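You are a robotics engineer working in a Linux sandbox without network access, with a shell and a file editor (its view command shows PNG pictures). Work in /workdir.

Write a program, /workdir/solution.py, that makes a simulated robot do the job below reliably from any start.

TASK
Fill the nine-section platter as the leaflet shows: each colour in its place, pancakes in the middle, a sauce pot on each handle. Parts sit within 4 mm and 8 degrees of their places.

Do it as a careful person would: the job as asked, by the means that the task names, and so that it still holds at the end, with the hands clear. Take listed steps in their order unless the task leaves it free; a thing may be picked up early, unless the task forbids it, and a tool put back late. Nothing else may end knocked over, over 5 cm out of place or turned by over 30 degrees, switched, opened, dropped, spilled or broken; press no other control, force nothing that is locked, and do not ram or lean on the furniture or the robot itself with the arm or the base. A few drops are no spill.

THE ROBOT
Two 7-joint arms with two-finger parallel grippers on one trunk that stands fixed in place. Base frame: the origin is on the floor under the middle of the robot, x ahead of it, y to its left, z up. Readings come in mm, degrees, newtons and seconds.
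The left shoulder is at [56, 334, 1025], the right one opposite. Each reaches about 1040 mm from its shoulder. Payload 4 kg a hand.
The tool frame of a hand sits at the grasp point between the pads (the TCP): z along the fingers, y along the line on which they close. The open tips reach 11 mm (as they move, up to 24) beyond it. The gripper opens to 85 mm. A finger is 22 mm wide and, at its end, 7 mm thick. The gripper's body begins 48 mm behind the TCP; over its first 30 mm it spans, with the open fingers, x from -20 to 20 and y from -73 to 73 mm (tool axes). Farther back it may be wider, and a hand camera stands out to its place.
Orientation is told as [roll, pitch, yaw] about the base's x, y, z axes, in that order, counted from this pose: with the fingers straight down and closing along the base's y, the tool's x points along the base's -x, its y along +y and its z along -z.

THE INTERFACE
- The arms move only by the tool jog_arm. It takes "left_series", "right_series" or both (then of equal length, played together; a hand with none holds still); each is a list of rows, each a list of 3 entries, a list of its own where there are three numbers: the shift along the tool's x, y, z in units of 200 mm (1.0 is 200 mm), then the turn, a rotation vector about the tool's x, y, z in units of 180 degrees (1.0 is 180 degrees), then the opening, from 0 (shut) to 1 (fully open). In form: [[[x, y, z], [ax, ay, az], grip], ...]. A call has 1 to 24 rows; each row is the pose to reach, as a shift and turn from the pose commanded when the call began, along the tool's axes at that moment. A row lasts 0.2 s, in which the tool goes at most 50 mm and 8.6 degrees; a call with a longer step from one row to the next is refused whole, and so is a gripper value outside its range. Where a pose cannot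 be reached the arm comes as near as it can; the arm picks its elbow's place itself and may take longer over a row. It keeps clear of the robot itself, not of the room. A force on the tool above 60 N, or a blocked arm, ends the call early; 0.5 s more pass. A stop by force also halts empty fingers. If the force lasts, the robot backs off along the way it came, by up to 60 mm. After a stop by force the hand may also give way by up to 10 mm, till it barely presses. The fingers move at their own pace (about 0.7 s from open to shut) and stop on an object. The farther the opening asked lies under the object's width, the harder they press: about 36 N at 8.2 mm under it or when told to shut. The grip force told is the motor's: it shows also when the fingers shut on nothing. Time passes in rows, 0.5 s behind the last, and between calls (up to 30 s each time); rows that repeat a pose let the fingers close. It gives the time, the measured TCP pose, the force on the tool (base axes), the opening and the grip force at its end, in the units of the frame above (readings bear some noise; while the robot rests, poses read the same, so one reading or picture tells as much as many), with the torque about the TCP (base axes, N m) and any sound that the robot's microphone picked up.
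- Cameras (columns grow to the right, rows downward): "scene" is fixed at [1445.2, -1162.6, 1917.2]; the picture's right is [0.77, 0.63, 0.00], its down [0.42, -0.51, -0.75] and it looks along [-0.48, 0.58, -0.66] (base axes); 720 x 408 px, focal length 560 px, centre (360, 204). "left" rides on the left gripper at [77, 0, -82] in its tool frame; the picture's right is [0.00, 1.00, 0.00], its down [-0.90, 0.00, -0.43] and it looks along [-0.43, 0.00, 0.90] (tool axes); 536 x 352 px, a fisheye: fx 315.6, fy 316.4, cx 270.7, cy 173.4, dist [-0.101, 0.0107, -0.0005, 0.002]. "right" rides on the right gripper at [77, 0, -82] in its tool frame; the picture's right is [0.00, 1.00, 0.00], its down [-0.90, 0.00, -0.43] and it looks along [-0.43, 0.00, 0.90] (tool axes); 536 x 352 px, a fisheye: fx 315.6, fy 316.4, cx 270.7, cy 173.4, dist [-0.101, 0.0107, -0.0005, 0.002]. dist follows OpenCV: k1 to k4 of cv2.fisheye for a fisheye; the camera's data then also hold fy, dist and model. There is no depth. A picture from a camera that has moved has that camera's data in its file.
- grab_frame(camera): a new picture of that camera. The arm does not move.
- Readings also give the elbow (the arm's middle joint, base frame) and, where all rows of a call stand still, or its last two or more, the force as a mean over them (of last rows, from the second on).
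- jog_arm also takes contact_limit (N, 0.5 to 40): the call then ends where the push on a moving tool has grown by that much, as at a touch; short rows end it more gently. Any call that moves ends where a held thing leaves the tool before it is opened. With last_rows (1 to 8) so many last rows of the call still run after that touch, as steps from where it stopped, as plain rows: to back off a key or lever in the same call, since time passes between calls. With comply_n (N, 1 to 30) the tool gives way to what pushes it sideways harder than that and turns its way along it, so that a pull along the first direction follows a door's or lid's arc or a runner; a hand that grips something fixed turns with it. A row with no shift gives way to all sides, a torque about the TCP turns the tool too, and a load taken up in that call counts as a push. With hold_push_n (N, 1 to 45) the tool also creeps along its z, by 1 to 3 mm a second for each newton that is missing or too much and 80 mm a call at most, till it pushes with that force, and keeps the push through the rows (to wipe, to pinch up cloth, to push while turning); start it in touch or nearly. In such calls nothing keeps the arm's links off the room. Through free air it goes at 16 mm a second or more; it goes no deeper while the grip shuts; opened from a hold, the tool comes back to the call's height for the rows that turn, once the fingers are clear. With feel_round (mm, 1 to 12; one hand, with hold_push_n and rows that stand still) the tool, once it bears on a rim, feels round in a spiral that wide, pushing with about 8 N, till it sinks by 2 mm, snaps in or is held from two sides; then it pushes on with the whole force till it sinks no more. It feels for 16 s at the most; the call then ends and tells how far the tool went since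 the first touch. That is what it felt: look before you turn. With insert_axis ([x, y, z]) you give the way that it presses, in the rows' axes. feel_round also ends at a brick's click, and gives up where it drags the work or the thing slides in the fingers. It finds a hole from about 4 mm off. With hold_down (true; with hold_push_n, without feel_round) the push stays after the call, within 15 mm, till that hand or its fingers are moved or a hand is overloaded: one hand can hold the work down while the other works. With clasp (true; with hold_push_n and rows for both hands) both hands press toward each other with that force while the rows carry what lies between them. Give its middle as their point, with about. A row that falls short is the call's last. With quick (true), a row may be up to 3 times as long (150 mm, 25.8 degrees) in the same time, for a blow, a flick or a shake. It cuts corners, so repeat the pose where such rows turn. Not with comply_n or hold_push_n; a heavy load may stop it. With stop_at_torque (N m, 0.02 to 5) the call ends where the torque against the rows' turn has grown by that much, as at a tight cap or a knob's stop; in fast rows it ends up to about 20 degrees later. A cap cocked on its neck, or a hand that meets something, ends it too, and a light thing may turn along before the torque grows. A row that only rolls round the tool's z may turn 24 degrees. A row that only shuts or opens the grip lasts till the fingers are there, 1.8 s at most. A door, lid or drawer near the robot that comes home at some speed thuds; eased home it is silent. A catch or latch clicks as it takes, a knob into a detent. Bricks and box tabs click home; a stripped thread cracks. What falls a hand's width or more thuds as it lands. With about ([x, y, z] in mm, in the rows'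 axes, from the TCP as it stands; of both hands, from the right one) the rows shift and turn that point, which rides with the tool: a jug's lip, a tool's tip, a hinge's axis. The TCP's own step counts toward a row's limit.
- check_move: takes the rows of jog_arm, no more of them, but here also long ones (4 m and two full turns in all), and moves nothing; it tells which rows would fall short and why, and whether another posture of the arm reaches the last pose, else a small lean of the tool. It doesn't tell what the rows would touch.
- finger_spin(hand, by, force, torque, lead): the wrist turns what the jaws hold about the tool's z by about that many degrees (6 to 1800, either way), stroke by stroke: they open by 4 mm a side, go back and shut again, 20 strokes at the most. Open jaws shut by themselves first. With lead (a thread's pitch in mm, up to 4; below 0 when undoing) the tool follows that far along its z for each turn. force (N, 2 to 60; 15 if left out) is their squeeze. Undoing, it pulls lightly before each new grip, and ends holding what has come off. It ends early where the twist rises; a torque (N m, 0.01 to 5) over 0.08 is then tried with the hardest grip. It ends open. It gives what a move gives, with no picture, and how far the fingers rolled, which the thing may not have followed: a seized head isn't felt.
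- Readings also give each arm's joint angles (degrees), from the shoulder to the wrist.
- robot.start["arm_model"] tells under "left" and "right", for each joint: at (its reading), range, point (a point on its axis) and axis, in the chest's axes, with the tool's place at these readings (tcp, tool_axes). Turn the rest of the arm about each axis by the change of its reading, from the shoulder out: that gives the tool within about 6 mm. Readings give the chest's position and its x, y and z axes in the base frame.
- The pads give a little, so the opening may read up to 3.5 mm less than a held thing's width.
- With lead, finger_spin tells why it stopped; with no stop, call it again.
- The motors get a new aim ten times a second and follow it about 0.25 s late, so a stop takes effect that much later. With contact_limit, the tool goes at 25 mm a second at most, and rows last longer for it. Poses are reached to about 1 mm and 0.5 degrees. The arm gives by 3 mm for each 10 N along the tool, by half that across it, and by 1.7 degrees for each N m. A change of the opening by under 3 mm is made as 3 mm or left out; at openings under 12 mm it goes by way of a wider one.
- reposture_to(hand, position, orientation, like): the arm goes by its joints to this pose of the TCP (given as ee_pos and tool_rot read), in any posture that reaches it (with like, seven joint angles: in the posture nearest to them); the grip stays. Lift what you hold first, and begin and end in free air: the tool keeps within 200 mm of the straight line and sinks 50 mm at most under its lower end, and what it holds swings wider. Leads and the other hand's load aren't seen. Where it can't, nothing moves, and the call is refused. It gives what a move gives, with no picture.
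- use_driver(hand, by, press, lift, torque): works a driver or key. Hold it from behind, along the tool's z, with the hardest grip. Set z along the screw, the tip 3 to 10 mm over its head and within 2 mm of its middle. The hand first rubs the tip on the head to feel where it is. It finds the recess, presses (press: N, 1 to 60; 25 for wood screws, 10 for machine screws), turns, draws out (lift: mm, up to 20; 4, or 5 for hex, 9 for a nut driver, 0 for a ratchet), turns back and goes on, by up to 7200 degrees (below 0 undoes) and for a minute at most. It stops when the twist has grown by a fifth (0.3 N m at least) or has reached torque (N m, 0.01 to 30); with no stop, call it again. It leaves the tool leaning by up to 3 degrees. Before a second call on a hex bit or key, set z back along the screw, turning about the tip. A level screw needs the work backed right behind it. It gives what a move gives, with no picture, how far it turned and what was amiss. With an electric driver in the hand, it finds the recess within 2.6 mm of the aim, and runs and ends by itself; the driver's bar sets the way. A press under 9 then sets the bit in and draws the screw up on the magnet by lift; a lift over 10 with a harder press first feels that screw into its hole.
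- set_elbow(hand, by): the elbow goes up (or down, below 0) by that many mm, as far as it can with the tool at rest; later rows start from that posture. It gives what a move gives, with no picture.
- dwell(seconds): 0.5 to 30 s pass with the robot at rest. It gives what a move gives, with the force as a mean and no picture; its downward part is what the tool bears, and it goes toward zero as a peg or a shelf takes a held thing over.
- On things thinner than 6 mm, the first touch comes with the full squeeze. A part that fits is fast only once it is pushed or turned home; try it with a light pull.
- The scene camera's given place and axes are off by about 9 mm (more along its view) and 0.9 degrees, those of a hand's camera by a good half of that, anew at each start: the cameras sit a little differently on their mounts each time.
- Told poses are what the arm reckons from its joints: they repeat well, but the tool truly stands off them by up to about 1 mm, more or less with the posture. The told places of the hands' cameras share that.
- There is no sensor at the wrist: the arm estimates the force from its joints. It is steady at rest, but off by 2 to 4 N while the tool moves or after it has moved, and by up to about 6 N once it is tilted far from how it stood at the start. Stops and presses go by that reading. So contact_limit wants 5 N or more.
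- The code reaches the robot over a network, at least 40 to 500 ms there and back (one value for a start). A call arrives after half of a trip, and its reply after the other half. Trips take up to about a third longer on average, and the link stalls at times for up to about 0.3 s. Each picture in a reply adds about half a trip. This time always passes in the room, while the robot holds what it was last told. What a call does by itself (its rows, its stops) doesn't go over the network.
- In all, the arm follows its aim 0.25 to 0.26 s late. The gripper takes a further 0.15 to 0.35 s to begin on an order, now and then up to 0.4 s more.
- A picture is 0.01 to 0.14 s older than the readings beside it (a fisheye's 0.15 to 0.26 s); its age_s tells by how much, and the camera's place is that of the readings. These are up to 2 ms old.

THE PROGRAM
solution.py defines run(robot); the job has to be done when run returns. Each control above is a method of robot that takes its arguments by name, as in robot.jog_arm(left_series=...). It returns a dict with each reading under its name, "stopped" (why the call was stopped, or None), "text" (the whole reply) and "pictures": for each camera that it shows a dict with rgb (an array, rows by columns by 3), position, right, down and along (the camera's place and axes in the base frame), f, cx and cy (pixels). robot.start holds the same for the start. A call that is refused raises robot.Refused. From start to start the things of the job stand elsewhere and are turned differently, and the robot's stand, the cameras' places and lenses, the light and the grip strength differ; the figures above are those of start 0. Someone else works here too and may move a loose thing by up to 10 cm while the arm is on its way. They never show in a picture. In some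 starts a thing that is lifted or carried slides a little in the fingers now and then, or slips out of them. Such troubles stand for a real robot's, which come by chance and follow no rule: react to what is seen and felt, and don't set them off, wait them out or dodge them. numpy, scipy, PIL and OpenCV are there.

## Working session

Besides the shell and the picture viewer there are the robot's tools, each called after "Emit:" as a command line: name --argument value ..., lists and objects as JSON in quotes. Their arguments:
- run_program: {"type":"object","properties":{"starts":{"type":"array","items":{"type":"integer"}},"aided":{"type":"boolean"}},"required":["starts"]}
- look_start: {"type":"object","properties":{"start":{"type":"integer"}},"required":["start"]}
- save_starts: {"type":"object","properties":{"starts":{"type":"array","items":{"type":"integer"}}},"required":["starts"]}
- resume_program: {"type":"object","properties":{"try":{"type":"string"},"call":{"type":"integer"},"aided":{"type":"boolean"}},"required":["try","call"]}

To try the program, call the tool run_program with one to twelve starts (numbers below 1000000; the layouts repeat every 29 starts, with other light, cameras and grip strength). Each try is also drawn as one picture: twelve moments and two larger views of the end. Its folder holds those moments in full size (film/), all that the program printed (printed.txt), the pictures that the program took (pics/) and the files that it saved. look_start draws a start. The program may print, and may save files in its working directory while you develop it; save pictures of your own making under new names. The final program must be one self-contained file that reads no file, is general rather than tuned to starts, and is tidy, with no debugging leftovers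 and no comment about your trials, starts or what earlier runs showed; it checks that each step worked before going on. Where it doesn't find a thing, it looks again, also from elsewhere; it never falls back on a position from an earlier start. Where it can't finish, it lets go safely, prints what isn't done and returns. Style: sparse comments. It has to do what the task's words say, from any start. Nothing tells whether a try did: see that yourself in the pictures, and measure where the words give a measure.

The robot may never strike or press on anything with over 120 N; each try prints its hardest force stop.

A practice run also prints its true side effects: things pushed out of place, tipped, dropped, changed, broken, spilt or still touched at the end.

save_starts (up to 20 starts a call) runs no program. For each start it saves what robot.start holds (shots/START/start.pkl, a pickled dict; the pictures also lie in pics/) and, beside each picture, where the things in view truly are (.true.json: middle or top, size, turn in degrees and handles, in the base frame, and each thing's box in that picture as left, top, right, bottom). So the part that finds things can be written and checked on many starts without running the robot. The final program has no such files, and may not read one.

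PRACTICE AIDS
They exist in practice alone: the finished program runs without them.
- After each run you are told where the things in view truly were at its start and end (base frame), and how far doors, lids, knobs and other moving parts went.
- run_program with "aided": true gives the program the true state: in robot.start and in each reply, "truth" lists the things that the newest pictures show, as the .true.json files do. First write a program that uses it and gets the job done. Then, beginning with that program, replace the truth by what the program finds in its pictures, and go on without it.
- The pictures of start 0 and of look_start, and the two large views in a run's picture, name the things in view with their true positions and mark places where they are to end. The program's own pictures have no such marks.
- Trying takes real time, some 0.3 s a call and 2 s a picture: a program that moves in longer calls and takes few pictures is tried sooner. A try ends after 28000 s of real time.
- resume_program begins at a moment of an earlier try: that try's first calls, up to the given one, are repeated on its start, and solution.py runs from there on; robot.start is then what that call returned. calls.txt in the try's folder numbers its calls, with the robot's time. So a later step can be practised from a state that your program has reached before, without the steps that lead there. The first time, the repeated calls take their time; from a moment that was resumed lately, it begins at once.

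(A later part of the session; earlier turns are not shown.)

View /workdir/v/m6.png

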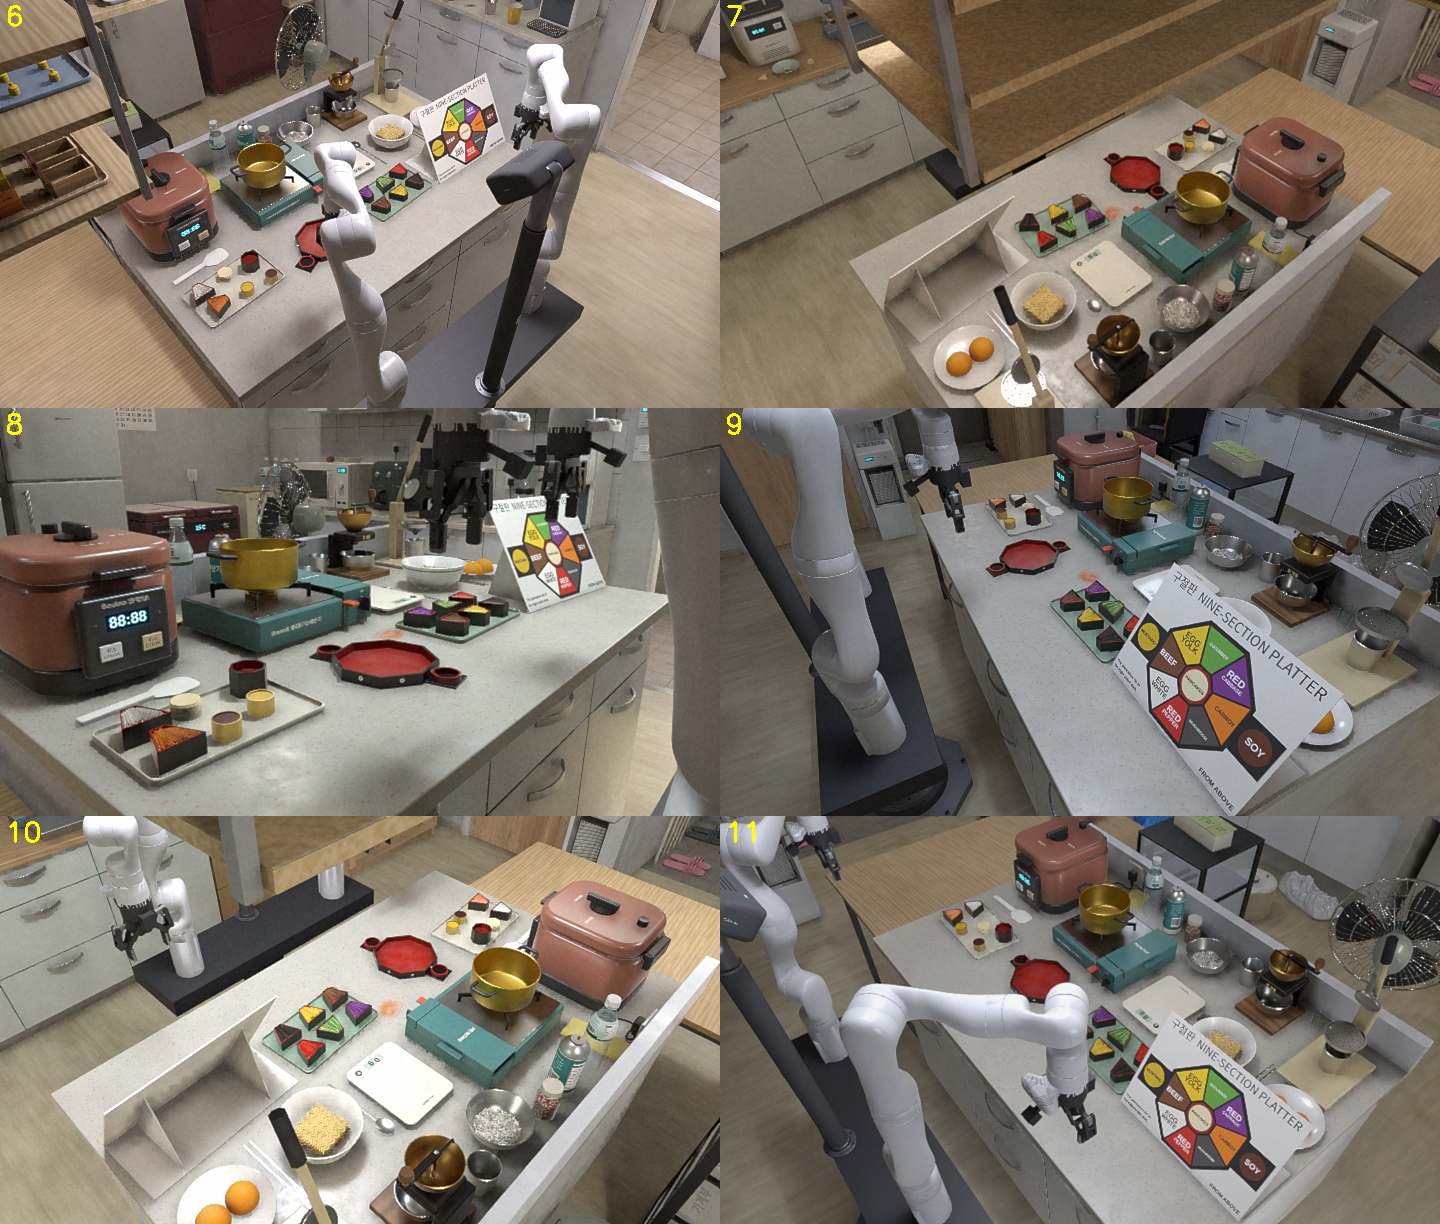

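View /workdir/v/m12.png

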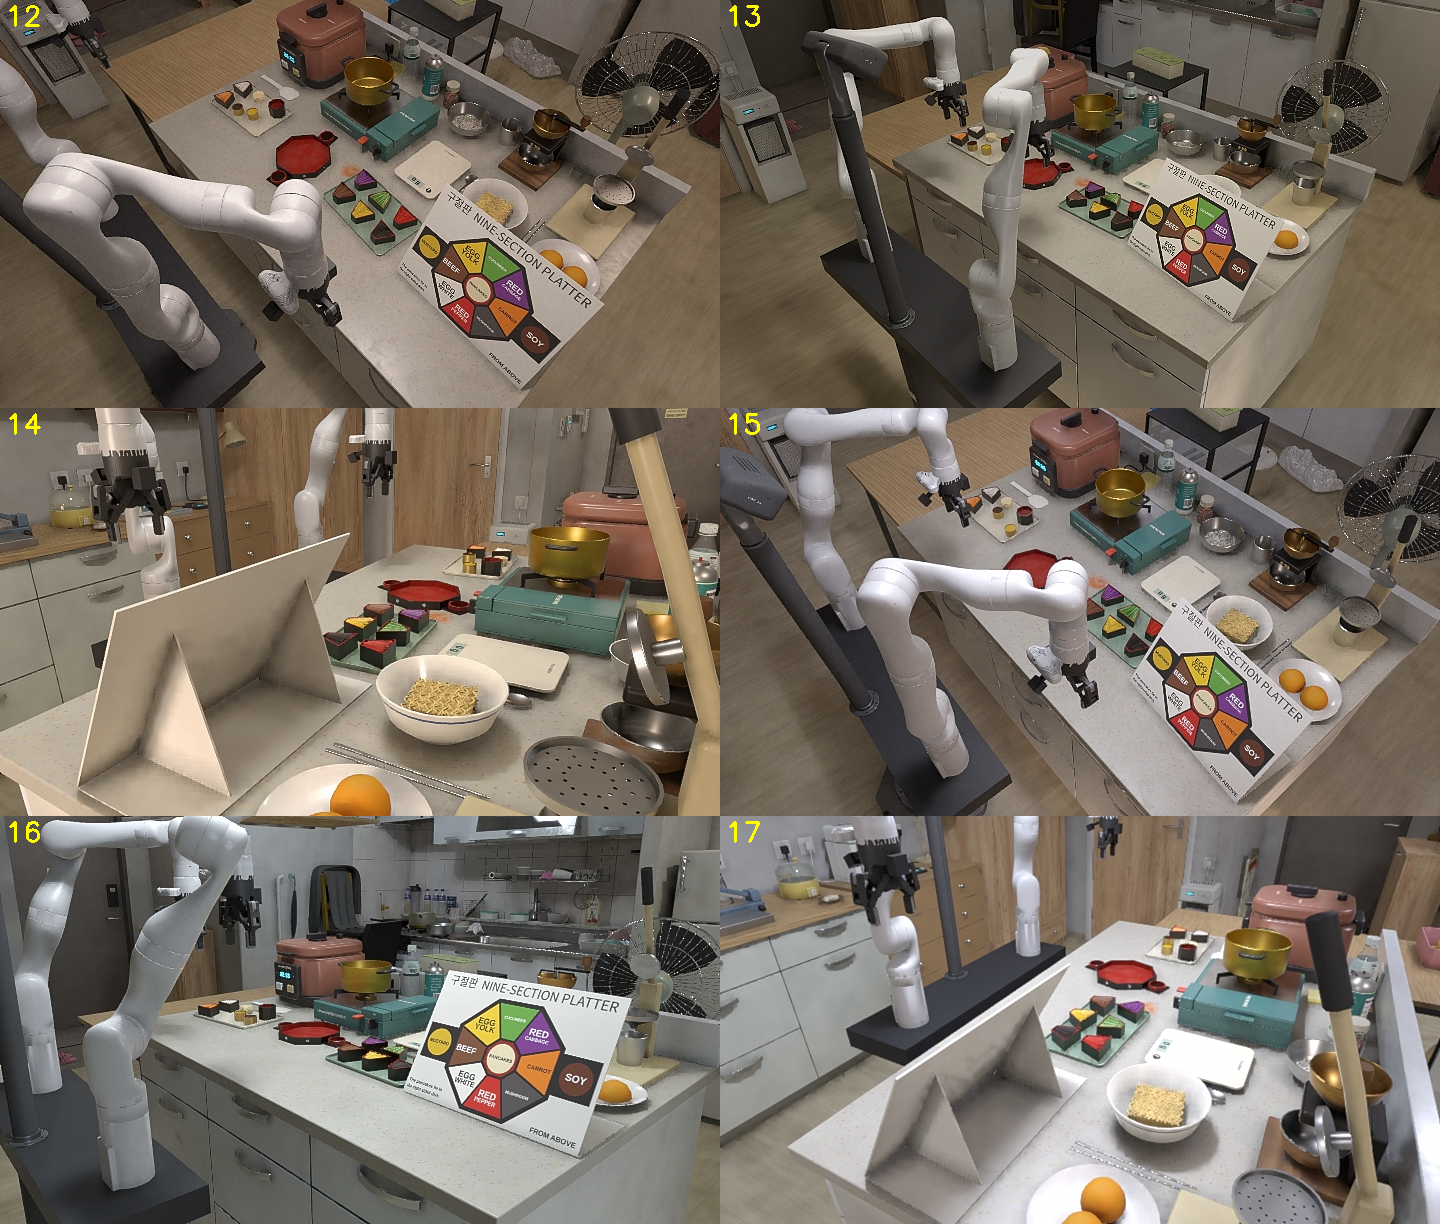

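View /workdir/v/m18.png

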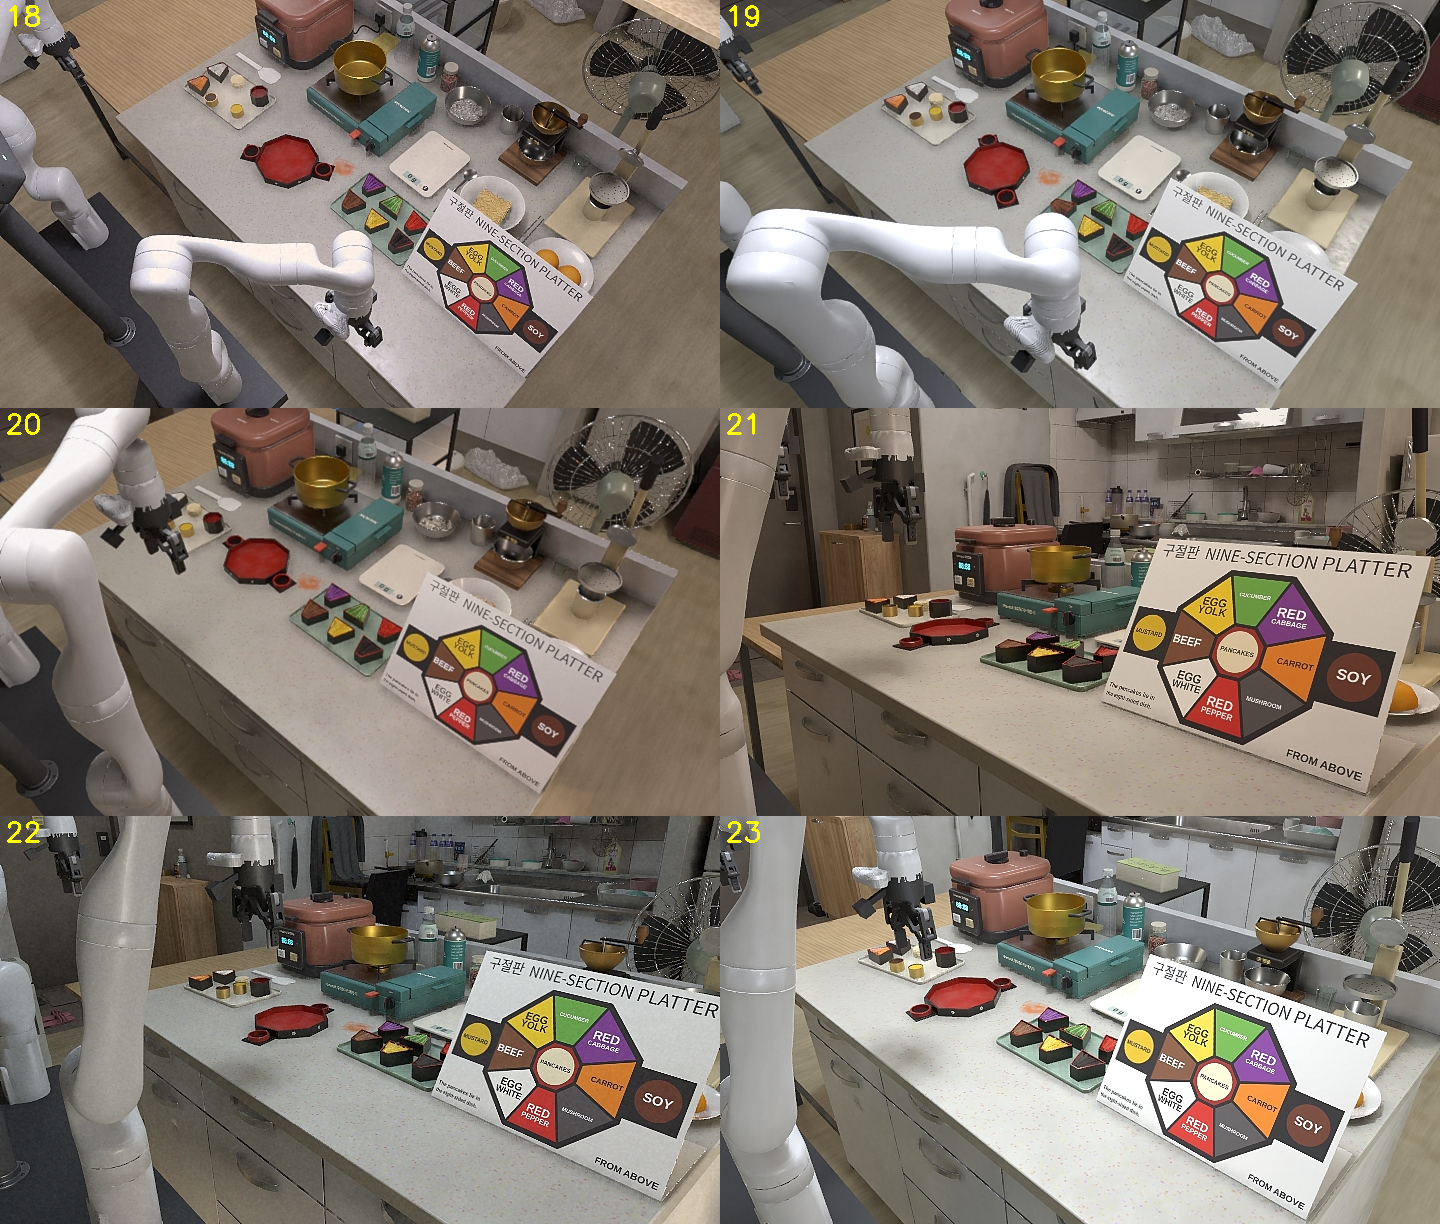

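View /workdir/v/m24.png

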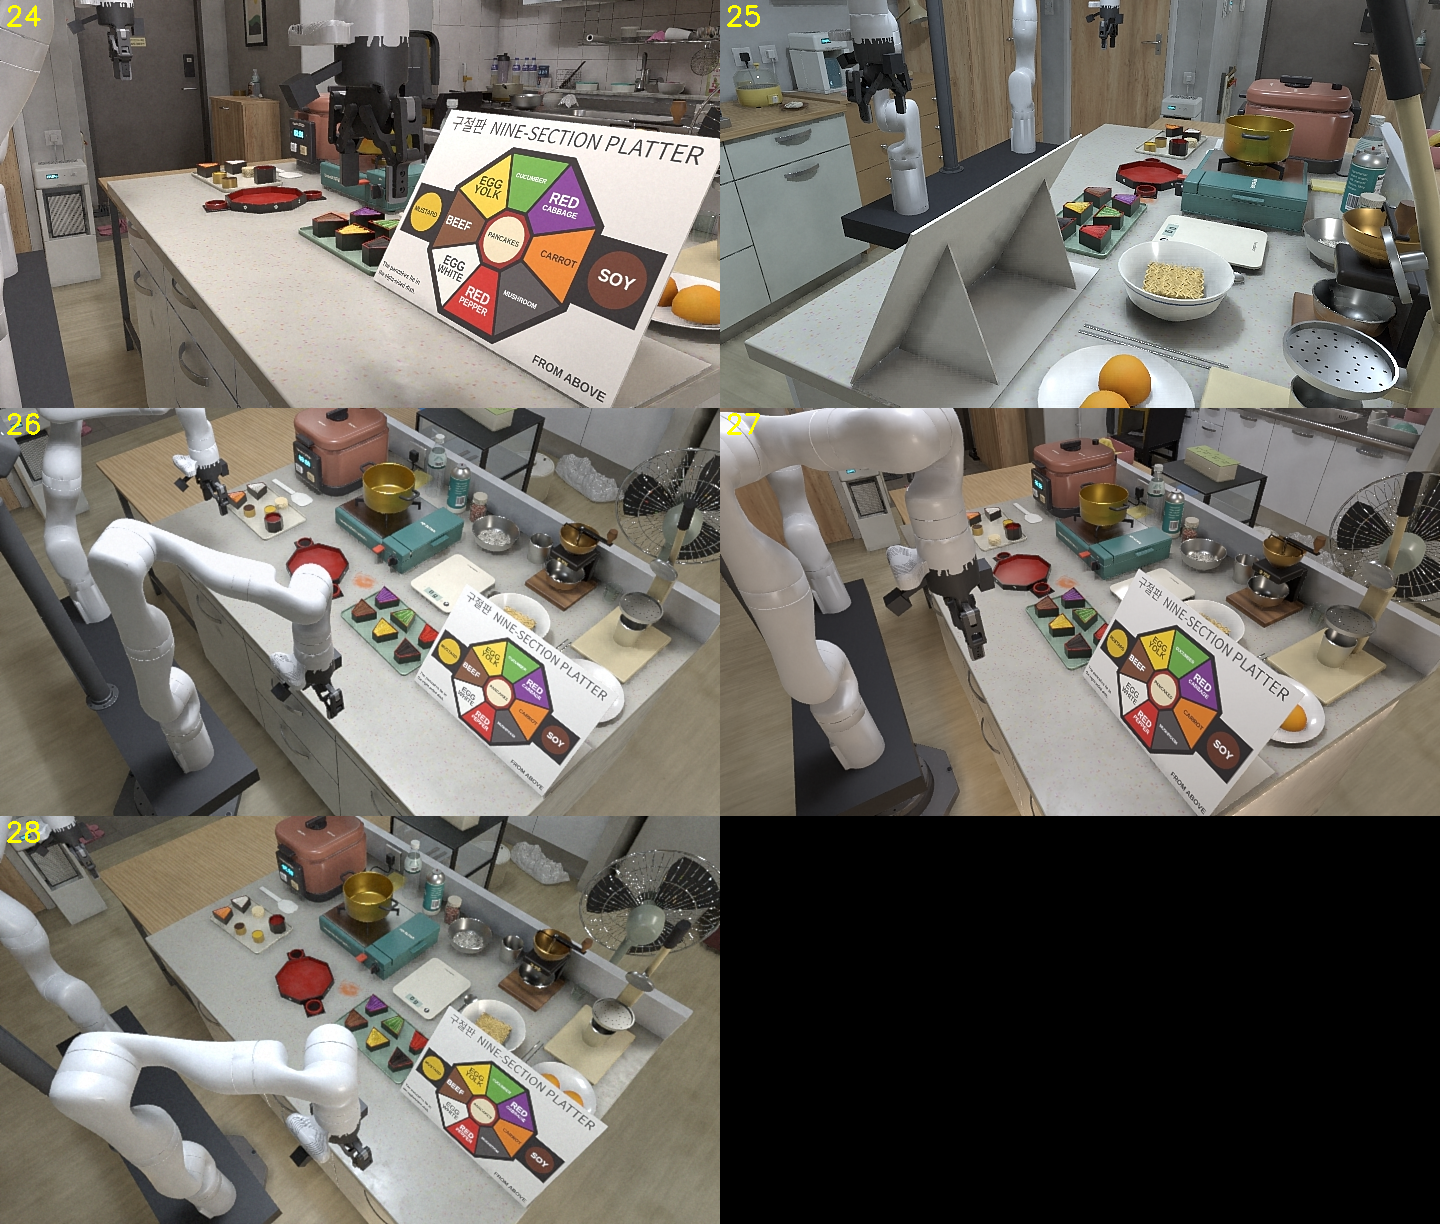

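```bash
cd /workdir; python3 - <<'E'
import pickle, numpy as np, cv2
a=pickle.load(open('shots/24/start.pkl','rb'))['pictures']['scene']['rgb'][...,::-1]
b=pickle.load(open('shots/8/start.pkl','rb'))['pictures']['scene']['rgb'][...,::-1]
A=cv2.resize(a[100:408,360:720],None,fx=2,fy=2,interpolation=cv2.INTER_CUBIC)
B=cv2.resize(b[170:380,70:540],None,fx=3,fy=3,interpolation=cv2.INTER_CUBIC)
W=max(A.shape[1],B.shape[1])
pad=lambda x:np.pad(x,((0,0),(0,W-x.shape[1]),(0,0)))
cv2.imwrite('v/z.png',np.vstack([pad(A),pad(B)]))
E
for n in "beef" "mushroom" "red pepper" "carrot" "egg white" "eight-sided" "pancake" "mustard" "soy"; do grep "$n" v/all.txt | awk '{printf "%s | ", $0}' | sed -E 's/ +/ /g; s/\.0//g; s/\[(71, 57, 34|58, 58, 46|46, 46, 26|42, 42, 29)\]//g; s/ (beef|mushroom|red pepper|carrot|egg white|eight-sided) dish//g; s/ (pancake stack|mustard pot|soy sauce pot)//g; s/, 8[0-9][0-9]\]/]/g'; echo " <- $n"; done; awk '{print $2,$3,$4}' v/all.txt | grep -v '^\[' | sed 's/\[.*//' | sort | uniq -c
```

```text
 0 [653, -220]  -90 | 1 [653, -270]  -90 | 2 [653, -270]  -90 | 3 [638, -199]  -97 | 4 [653, -270]  -90 | 5 [653, -270]  -90 | 6 [627, -209]  -86 | 7 [641, -218]  -97 | 8 [634, -188]  -89 | 9 [618, -213]  -86 | 10 [610, -194]  -85 | 11 [653, -170]  -90 | 12 [640, -265]  -95 | 13 [614, -77]  -104 | 14 [629, -198]  -85 | 15 [632, -242]  -86 | 16 [653, -320]  -90 | 17 [634, -177]  -92 | 18 [653, -220]  -90 | 19 [661, -262]  178 | 20 [644, -205]  -91 | 21 [621, -222]  -85 | 22 [653, -220]  -90 | 23 [614, -256]  -88 | 24 [653, -120]  -90 | 25 [635, -288]  -93 | 26 [637, -310]  -91 | 27 [611, -207]  -91 | 28 [653, -220]  -90 |  <- beef
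 0 [653, -410]  -94 | 1 [653, -460]  -94 | 2 [653, -460]  -94 | 3 [615, -387]  -100 | 4 [653, -460]  -94 | 5 [656, -468]  -6 | 6 [639, -399]  -90 | 7 [606, -406]  -127 | 8 [635, -378]  -93 | 9 [631, -402]  -89 | 10 [625, -384]  -89 | 11 [653, -360]  -94 | 12 [623, -455]  -99 | 13 [618, -277]  -91 | 14 [643, -388]  -89 | 15 [643, -432]  -90 | 16 [653, -510]  -94 | 17 [625, -367]  -96 | 18 [653, -410]  -94 | 19 [653, -460]  -94 | 20 [639, -394]  -95 | 21 [636, -412]  -89 | 22 [653, -410]  -94 | 23 [618, -446]  -92 | 24 [653, -310]  -94 | 25 [629, -491]  -94 | 26 [631, -500]  -95 | 27 [608, -397]  -95 | 28 [653, -410]  -94 |  <- mushroom
 0 [739, -410]  -87 | 1 [739, -460]  -87 | 2 [739, -460]  -87 | 3 [700, -398]  -94 | 4 [739, -460]  -87 | 5 [739, -460]  -87 | 6 [725, -393]  -83 | 7 [703, -417]  -94 | 8 [721, -377]  -86 | 9 [717, -396]  -83 | 10 [711, -377]  -82 | 11 [739, -360]  -87 | 12 [709, -462]  -92 | 13 [704, -274]  -84 | 14 [728, -381]  -82 | 15 [729, -427]  -83 | 16 [739, -510]  -87 | 17 [710, -371]  -89 | 18 [729, -403]  -98 | 19 [739, -460]  -87 | 20 [725, -397]  -88 | 21 [722, -405]  -82 | 22 [739, -410]  -87 | 23 [704, -444]  -85 | 24 [739, -310]  -87 | 25 [715, -492]  -87 | 26 [717, -503]  -88 | 27 [694, -398]  -88 | 28 [739, -410]  -87 |  <- red pepper
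 0 [650, 475]  92 | 1 [634, 451]  92 | 2 [653, 450]  93 | 3 [628, 502]  92 | 4 [643, 445]  91 | 5 [610, 437]  102 | 6 [641, 474]  2 | 7 [630, 447]  93 | 8 [639, 502]  91 | 9 [650, 500]  93 | 10 [626, 498]  98 | 11 [635, 552]  91 | 12 [633, 396]  95 | 13 [621, 593]  92 | 14 [632, 496]  97 | 15 [635, 452]  96 | 16 [618, 379]  100 | 17 [648, 498]  91 | 18 [635, 493]  96 | 19 [653, 450]  93 | 20 [640, 502]  89 | 21 [647, 447]  91 | 22 [614, 492]  96 | 23 [622, 414]  91 | 24 [631, 597]  95 | 25 [649, 422]  -5 | 26 [653, 400]  93 | 27 [620, 465]  92 | 28 [628, 481]  98 |  <- carrot
 0 [736, 474]  89 | 1 [720, 451]  89 | 2 [739, 450]  89 | 3 [714, 500]  89 | 4 [729, 442]  88 | 5 [695, 451]  99 | 6 [724, 497]  93 | 7 [716, 448]  90 | 8 [725, 500]  88 | 9 [736, 500]  90 | 10 [711, 505]  95 | 11 [721, 550]  88 | 12 [719, 400]  92 | 13 [707, 593]  89 | 14 [718, 503]  94 | 15 [721, 456]  92 | 16 [703, 390]  97 | 17 [734, 496]  88 | 18 [721, 497]  93 | 19 [739, 450]  89 | 20 [726, 496]  86 | 21 [733, 444]  88 | 22 [700, 498]  93 | 23 [698, 438]  99 | 24 [717, 600]  92 | 25 [734, 398]  85 | 26 [739, 400]  89 | 27 [706, 464]  89 | 28 [714, 489]  95 |  <- egg white
 0 [742, 279]  -90 | 1 [697, 251]  -87 | 2 [747, 255]  -90 | 3 [718, 305]  -91 | 4 [734, 278]  -154 | 5 [729, 251]  6 | 6 [722, 310]  -169 | 7 [669, 243]  107 | 8 [728, 305]  -92 | 9 [727, 321]  -104 | 10 [736, 346]  -35 | 11 [724, 355]  -92 | 12 [737, 206]  -87 | 13 [714, 398]  -90 | 14 [740, 309]  -86 | 15 [739, 262]  -87 | 16 [736, 197]  -83 | 17 [738, 301]  -91 | 18 [740, 303]  -87 | 19 [747, 255]  -90 | 20 [721, 301]  -94 | 21 [735, 249]  -92 | 22 [707, 300]  92 | 23 [739, 247]  -80 | 24 [732, 405]  -88 | 25 [728, 203]  -94 | 26 [672, 198]  174 | 27 [711, 269]  -91 | 28 [739, 295]  -85 |  <- eight-sided
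 0 [706, 348]  87 | 1 [729, 372]  -90 | 2 [748, 371]  -90 | 3 [721, 421]  -91 | 4 [736, 363]  -91 | 5 [716, 374]  -81 | 6 [740, 398]  175 | 7 [726, 370]  -89 | 8 [732, 421]  -92 | 9 [746, 421]  -90 | 10 [727, 428]  -85 | 11 [687, 433]  162 | 12 [732, 322]  -87 | 13 [716, 514]  -90 | 14 [733, 424]  -86 | 15 [734, 378]  -87 | 16 [722, 313]  -83 | 17 [728, 389]  35 | 18 [734, 419]  -87 | 19 [748, 371]  -90 | 20 [730, 417]  -94 | 21 [740, 365]  -92 | 22 [714, 419]  -86 | 23 [720, 361]  -80 | 24 [729, 521]  -88 | 25 [744, 310]  60 | 26 [759, 284]  -1 | 27 [632, 262]  -126 | 28 [730, 411]  -85 |  <- pancake
 0 [639, 308]  80 | 1 [682, 316]  -90 | 2 [701, 315]  -90 | 3 [646, 346]  163 | 4 [654, 238]  -15 | 5 [612, 337]  45 | 6 [637, 378]  -137 | 7 [679, 313]  -89 | 8 [654, 341]  -108 | 9 [635, 327]  82 | 10 [643, 319]  78 | 11 [620, 477]  85 | 12 [657, 253]  -83 | 13 [633, 442]  -29 | 14 [677, 295]  -177 | 15 [656, 237]  -147 | 16 [656, 241]  71 | 17 [662, 318]  -8 | 18 [647, 311]  -109 | 19 [701, 315]  -90 | 20 [648, 345]  33 | 21 [691, 311]  -92 | 22 [670, 360]  -86 | 23 [634, 240]  -64 | 24 [623, 477]  -163 | 25 [635, 190]  32 | 26 [701, 265]  -90 | 27 [720, 344]  -179 | 28 [653, 299]  -8 |  <- mustard
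 0 [641, 377]  -176 | 1 [611, 305]  -36 | 2 [648, 367]  -90 | 3 [621, 419]  -91 | 4 [636, 362]  -91 | 5 [625, 235]  76 | 6 [631, 290]  -129 | 7 [626, 364]  -89 | 8 [632, 419]  -92 | 9 [635, 419]  -1 | 10 [625, 383]  -87 | 11 [625, 360]  93 | 12 [632, 313]  -87 | 13 [616, 510]  -90 | 14 [633, 413]  -86 | 15 [676, 350]  -180 | 16 [651, 169]  70 | 17 [638, 403]  6 | 18 [618, 412]  -95 | 19 [643, 344]  90 | 20 [630, 419]  -94 | 21 [640, 364]  -92 | 22 [613, 361]  -90 | 23 [615, 317]  -24 | 24 [623, 393]  110 | 25 [650, 268]  -49 | 26 [648, 317]  -90 | 27 [603, 365]  122 | 28 [628, 378]  -88 |  <- soy
     29 beef dish 
      1 canister lever 
     29 carrot dish 
     29 cucumber dish 
     29 egg white dish
     29 egg yolk dish
     29 eight-sided dish 
     29 lacquer platter 
     13 leaflet 
      5 left island drawer
      5 middle island drawer
     29 mushroom dish 
     29 mustard pot 
     29 pancake stack 
     29 red cabbage dish
     29 red pepper dish
      1 right island drawer
     12 small cream tray
      7 small green tray
     29 soy sauce pot
```

View /workdir/v/z.png

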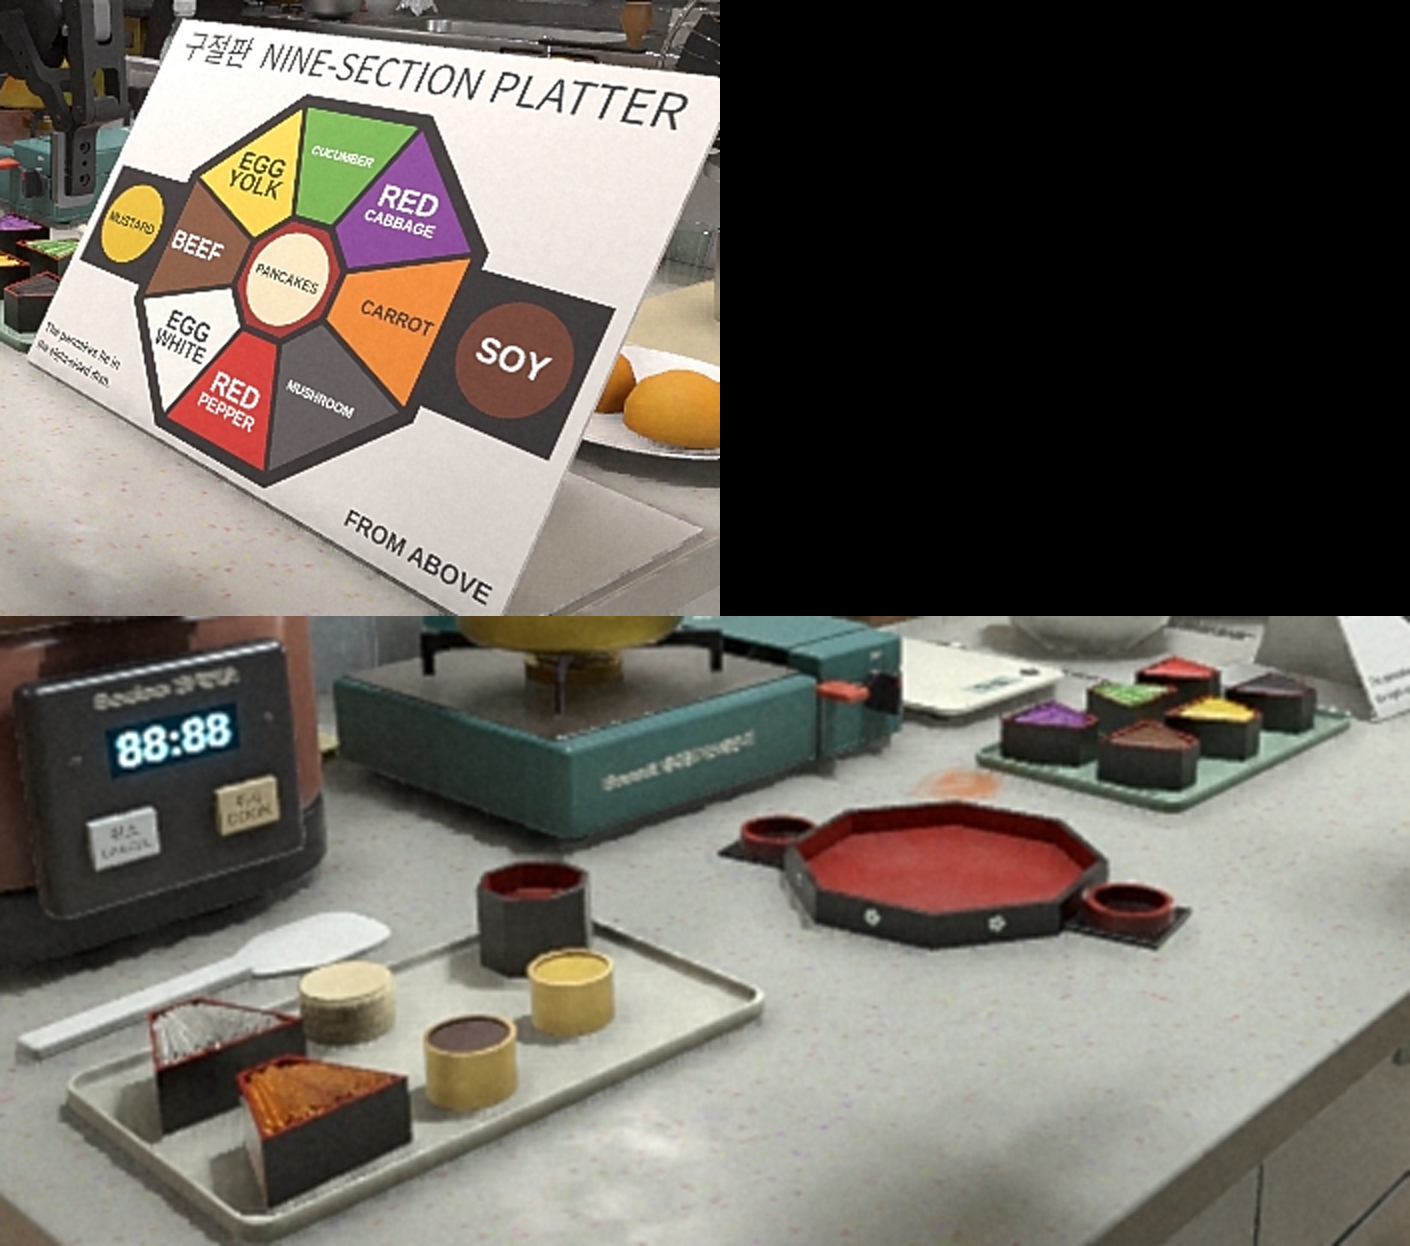

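```bash
cd /workdir; mkdir -p dev; cat > dev/xlib.py <<'E'
import numpy as np, pickle, time
from scipy.spatial.transform import Rotation as Rot
R0 = np.diag([-1.0, 1.0, -1.0])
SH = {'left': np.array([56., 334.]), 'right': np.array([56., -334.])}
def tool_R(psi, tilt=0., roll=0.):
    return Rot.from_euler('z', psi, degrees=True).as_matrix() @ Rot.from_euler('yx', [tilt, roll], degrees=True).as_matrix() @ R0
class X:
    def __init__(s, robot):
        s.r = robot; s.last = dict(robot.start); s.log = []; s.grip = {'left': 1., 'right': 1.}
        s.q = {}
        for h in SH:
            p, R = s.pose(h)
            az = np.degrees(np.arctan2(p[1]-SH[h][1], p[0]-SH[h][0]))
            yaw = s.last[h+'_tool_rot'][2]
            j7 = s.last[h+'_joint angles'][6] * (1 if h == 'left' else -1)
            psi = az + 180 - j7
            psi = yaw + 360*round((psi-yaw)/360)
            s.q[h] = np.array([psi, 0., 0.])
    def pose(s, h):
        return np.array(s.last[h+'_ee_pos']), Rot.from_euler('xyz', s.last[h+'_tool_rot'], degrees=True).as_matrix() @ R0
    def call(s, name, **kw):
        r = getattr(s.r, name)(**kw); s.last.update({k: v for k, v in r.items() if k != 'pictures'}); return r
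    def go(s, h, p, psi=None, tilt=0., roll=0., grip=None, step=40., hold=0, **kw):
        p = np.array(p, float); q1 = np.array([s.q[h][0] if psi is None else psi, tilt, roll])
        if grip is not None: s.grip[h] = grip
        p0, _ = s.pose(h); q0 = s.q[h]
        n = int(max(1, np.ceil(np.linalg.norm(p-p0)/step), np.ceil(np.abs(q1-q0).sum()/7.5)))
        pts = [(p0+(p-p0)*i/n, tool_R(*(q0+(q1-q0)*i/n))) for i in range(1, n+1)]
        pts += [pts[-1]]*hold
        for k in range(0, len(pts), 20):
            pc, Rc = s.pose(h)
            rows = [[list(Rc.T@(a-pc)/200), list(Rot.from_matrix(Rc.T@B).as_rotvec()/np.pi), s.grip[h]] for a, B in pts[k:k+20]]
            r = s.call('jog_arm', **{h+'_series': rows}, **kw)
            if r['stopped']: break
        s.q[h] = q1
        pc, Rc = s.pose(h)
        print(h, 'go', p.round(1), q1, 'err', (pc-p).round(1), np.degrees(Rot.from_matrix(Rc@tool_R(*q1).T).as_rotvec()).round(2), 'gap', r[h+'_finger_gap'], r[h+'_finger_force'], 'F', r[h+'_ft_force'], 'j', r[h+'_joint angles'], 't', r['time_s'], r['stopped'], list(r.get('pictures', {})))
        return r
    def snap(s, h, tag=''):
        r = s.call('grab_frame', camera=h)
        r = dict(r); r['tag'] = tag; r['cam'] = h; r['all'] = dict(s.last); s.log.append(r)
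        return r
    def save(s):
        pickle.dump(s.log, open('log.pkl', 'wb'))
def truth(r):
    t = r['truth']
    return t
E
cat > dev/e1.py <<'E'
def run(robot):
    x = X(robot)
    print(x.q, type(robot.start['truth']), str(robot.start['truth'])[:600])
    x.go('right', (450, -450, 1130), 30); r = x.snap('right', 'leaf')
    print(r['text']); print(r.keys())
    x.go('right', (560, -250, 1080), 60); x.snap('right', 'ov')
    x.go('right', (640, -300, 1000), 270); x.snap('right', 'tray')
    x.go('right', (653, -315, 940), 270); x.snap('right', 'tray')
    x.go('right', (653, -220, 960), 270); x.snap('right', 'tray')
    x.go('right', (580, 30, 1000), 270); x.snap('right', 'pl')
    x.go('right', (560, 50, 1000), 180); x.snap('right', 'pl')
    x.go('right', (600, 65, 1000), 90); x.snap('right', 'pl')
    x.go('right', (600, 65, 930), 90); x.snap('right', 'pl')
    x.go('right', (450, -250, 1100), 90)
    x.go('left', (560, 400, 1080), 320); x.snap('left', 'ov')
    x.go('left', (690, 400, 1000), 270); x.snap('left', 'tray')
    x.go('left', (700, 320, 950), 270); x.snap('left', 'tray')
    x.go('left', (680, 370, 960), 90); x.snap('left', 'tray')
    x.go('left', (690, 480, 940), 90); x.snap('left', 'tray')
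    x.go('left', (600, 60, 1000), 90); x.snap('left', 'pl')
    x.go('left', (600, 60, 1000), 180); x.snap('left', 'pl')
    x.go('left', (600, 60, 1000), 270); x.snap('left', 'pl')
    x.go('left', (600, 60, 930), 270); x.snap('left', 'pl')
    x.go('left', (600, 60, 930), 270, grip=0.65, hold=5); x.snap('left', 'pl')
    x.go('left', (600, 60, 930), 270, grip=0., hold=5); x.snap('left', 'pl')
    print(x.call('check_move', left_series=[[[0, 1.0, 0], [0, 0, 0], 1], [[0, -1.0, 0], [0, 0, 0], 1], [[0, 0, 0], [0, 0, 0.9], 1], [[0, 0, 0], [0, 0, -0.9], 1]]))
    x.save()
E
cat dev/xlib.py dev/e1.py > solution.py
```

```text
(no output)
```

Emit:
run_program --starts '[0]' --aided true

```text
start 0: the program ran to its end; ended at 65 s after 44 calls; force stops 0; side effects: none; picture: runs/004_start0/film.png
truly, at the start (base frame, mm): lacquer platter middle [607.0, 65.0, 861.0], turned -171.0 degrees; cucumber dish middle [739.0, -315.0, 871.0], turned 92.0 degrees; egg yolk dish middle [653.0, -315.0, 871.0], turned -89.0 degrees; beef dish middle [653.0, -220.0, 871.0], turned -90.0 degrees; egg white dish middle [736.0, 474.0, 871.0], turned 89.0 degrees; red pepper dish middle [739.0, -410.0, 871.0], turned -87.0 degrees; mushroom dish middle [653.0, -410.0, 871.0], turned -94.0 degrees; carrot dish middle [650.0, 475.0, 871.0], turned 92.0 degrees; red cabbage dish middle [739.0, -220.0, 871.0], turned -90.0 degrees; eight-sided dish middle [742.0, 279.0, 877.0], turned -90.0 degrees; pancake stack middle [706.0, 348.0, 867.0], turned 87.0 degrees; mustard pot middle [639.0, 308.0, 868.0], turned 80.0 degrees; soy sauce pot middle [641.0, 377.0, 868.0], turned -176.0 degrees; leaflet middle [673.0, -689.0, 983.0], turned -89.0 degrees
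truly, at the end (base frame, mm): lacquer platter middle [607.0, 65.0, 861.0], turned -171.0 degrees; cucumber dish middle [739.0, -315.0, 871.0], turned 92.0 degrees; egg yolk dish middle [653.0, -315.0, 871.0], turned -89.0 degrees; beef dish middle [653.0, -220.0, 871.0], turned -90.0 degrees; egg white dish middle [736.0, 474.0, 871.0], turned 89.0 degrees; red pepper dish middle [739.0, -410.0, 871.0], turned -87.0 degrees; mushroom dish middle [653.0, -410.0, 871.0], turned -94.0 degrees; carrot dish middle [650.0, 475.0, 871.0], turned 92.0 degrees; red cabbage dish middle [739.0, -220.0, 871.0], turned -90.0 degrees; eight-sided dish middle [742.0, 279.0, 877.0], turned -90.0 degrees; pancake stack middle [706.0, 348.0, 867.0], turned 87.0 degrees; mustard pot middle [639.0, 308.0, 868.0], turned 80.0 degrees; soy sauce pot middle [641.0, 377.0, 868.0], turned -176.0 degrees; canister lever middle [829.0, -63.0, 912.0], turned to 0.0 degrees (shut 0.0, open 45.0); camping stove knob middle [835.0, -120.0, 900.0], turned to 0.0 degrees (shut 0.0, open 150.0); small cream tray middle [692.0, 379.0, 856.0], turned -90.0 degrees
truly, parts that move: camping stove knob turns from 0 (shut) to 150 (open) degrees: 0 at the start, 0 to 0 on the way, 0 at the end; canister lever turns from 0 (shut) to 45 (open) degrees: 0 at the start, 0 to 0 on the way, 0 at the end; kitchen scale tare button slides from 0 (shut) to 2 (open) mm: -0 at the start, -0 to -0 on the way, -0 at the end; middle island drawer slides from 0 (shut) to 359 (open) mm: 0 at the start, 0 to 0 on the way, 0 at the end; rice cooker cancel button slides from 0 (shut) to 3 (open) mm: -0 at the start, -0 to -0 on the way, -0 at the end; rice cooker cook button slides from 0 (shut) to 3 (open) mm: -0 at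 the start, -0 to -0 on the way, -0 at the end
 arm reaches the last pose)', 'truth': [{'name': 'lacquer platter', 'centre': [607.0, 65.0, 861.0], 'size': [300.0, 186.0, 22.0], 'yaw': -171.0, 'tilt': 0, 'foot_top_z': [850.0, 872.0]}, {'name': 'cucumber dish', 'centre': [739.0, -315.0, 871.0], 'size': [71.0, 57.0, 34.0], 'yaw': 92.0, 'tilt': 0, 'foot_top_z': [854.0, 888.0]}, {'name': 'egg yolk dish', 'centre': [653.0, -315.0, 871.0], 'size': [71.0, 57.0, 34.0], 'yaw': -89.0, 'tilt': 0, 'foot_top_z': [854.0, 888.0]}, {'name': 'beef dish', 'centre': [653.0, -220.0, 871.0], 'size': [71.0, 57.0, 34.0], 'yaw': -90.0, 'tilt': 0, 'foot_top_z': [854.0, 888.0]}, {'name': 'egg white dish', 'centre': [736.0, 474.0, 871.0], 'size': [71.0, 57.0, 34.0], 'yaw': 89.0, 'tilt': 0, 'foot_top_z': [854.0, 888.0]}, {'name': 'red pepper dish', 'centre': [739.0, -410.0, 871.0], 'size': [71.0, 57.0, 34.0], 'yaw': -87.0, 'tilt': 0, 'foot_top_z': [854.0, 888.0]}, {'name': 'mushroom dish', 'centre': [653.0, -410.0, 871.0], 'size': [71.0, 57.0, 34.0], 'yaw': -94.0, 'tilt': 0, 'foot_top_z': [854.0, 888.0]}, {'name': 'carrot dish', 'centre': [650.0, 475.0, 871.0], 'size': [71.0, 57.0, 34.0], 'yaw': 92.0, 'tilt': 0, 'foot_top_z': [854.0, 888.0]}, {'name': 'red cabbage dish', 'centre': [739.0, -220.0, 871.0], 'size': [71.0, 57.0, 34.0], 'yaw': -90.0, 'tilt': 0, 'foot_top_z': [854.0, 888.0]}, {'name': 'eight-sided dish', 'centre': [742.0, 279.0, 877.0], 'size': [58.0, 58.0, 46.0], 'yaw': -90.0, 'tilt': 0, 'foot_top_z': [854.0, 900.0]}, {'name': 'pancake stack', 'centre': [706.0, 348.0, 867.0], 'size': [46.0, 46.0, 26.0], 'yaw': 87.0, 'tilt': 0, 'foot_top_z': [854.0, 880.0]}, {'name': 'mustard pot', 'centre': [639.0, 308.0, 868.0], 'size': [42.0, 42.0, 29.0], 'yaw': 80.0, 'tilt': 0, 'foot_top_z': [854.0, 883.0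]}, {'name': 'soy sauce pot', 'centre': [641.0, 377.0, 868.0], 'size': [42.0, 42.0, 29.0], 'yaw': -176.0, 'tilt': 0, 'foot_top_z': [854.0, 883.0]}, {'name': 'canister lever', 'centre': [829.0, -63.0, 912.0], 'handles': [[822.0, -63.0, 912.0]], 'moves': 'turns', 'axis': [0.0, -1.0, 0.0], 'pivot': [848.0, -63.0, 912.0], 'now': 0.0, 'shut_open': [0.0, 45.0]}, {'name': 'camping stove knob', 'centre': [835.0, -120.0, 900.0], 'handles': [[827.0, -120.0, 900.0]], 'moves': 'turns', 'axis': [1.0, 0.0, 0.0], 'pivot': [845.0, -120.0, 900.0], 'now': 0.0, 'shut_open': [0.0, 150.0]}, {'name': 'small cream tray', 'centre': [692.0, 379.0, 856.0], 'size': [290.0, 180.0, 12.0], 'yaw': -90.0, 'tilt': 0, 'foot_top_z': [850.0, 862.0]}], 'pictures': {}}
```

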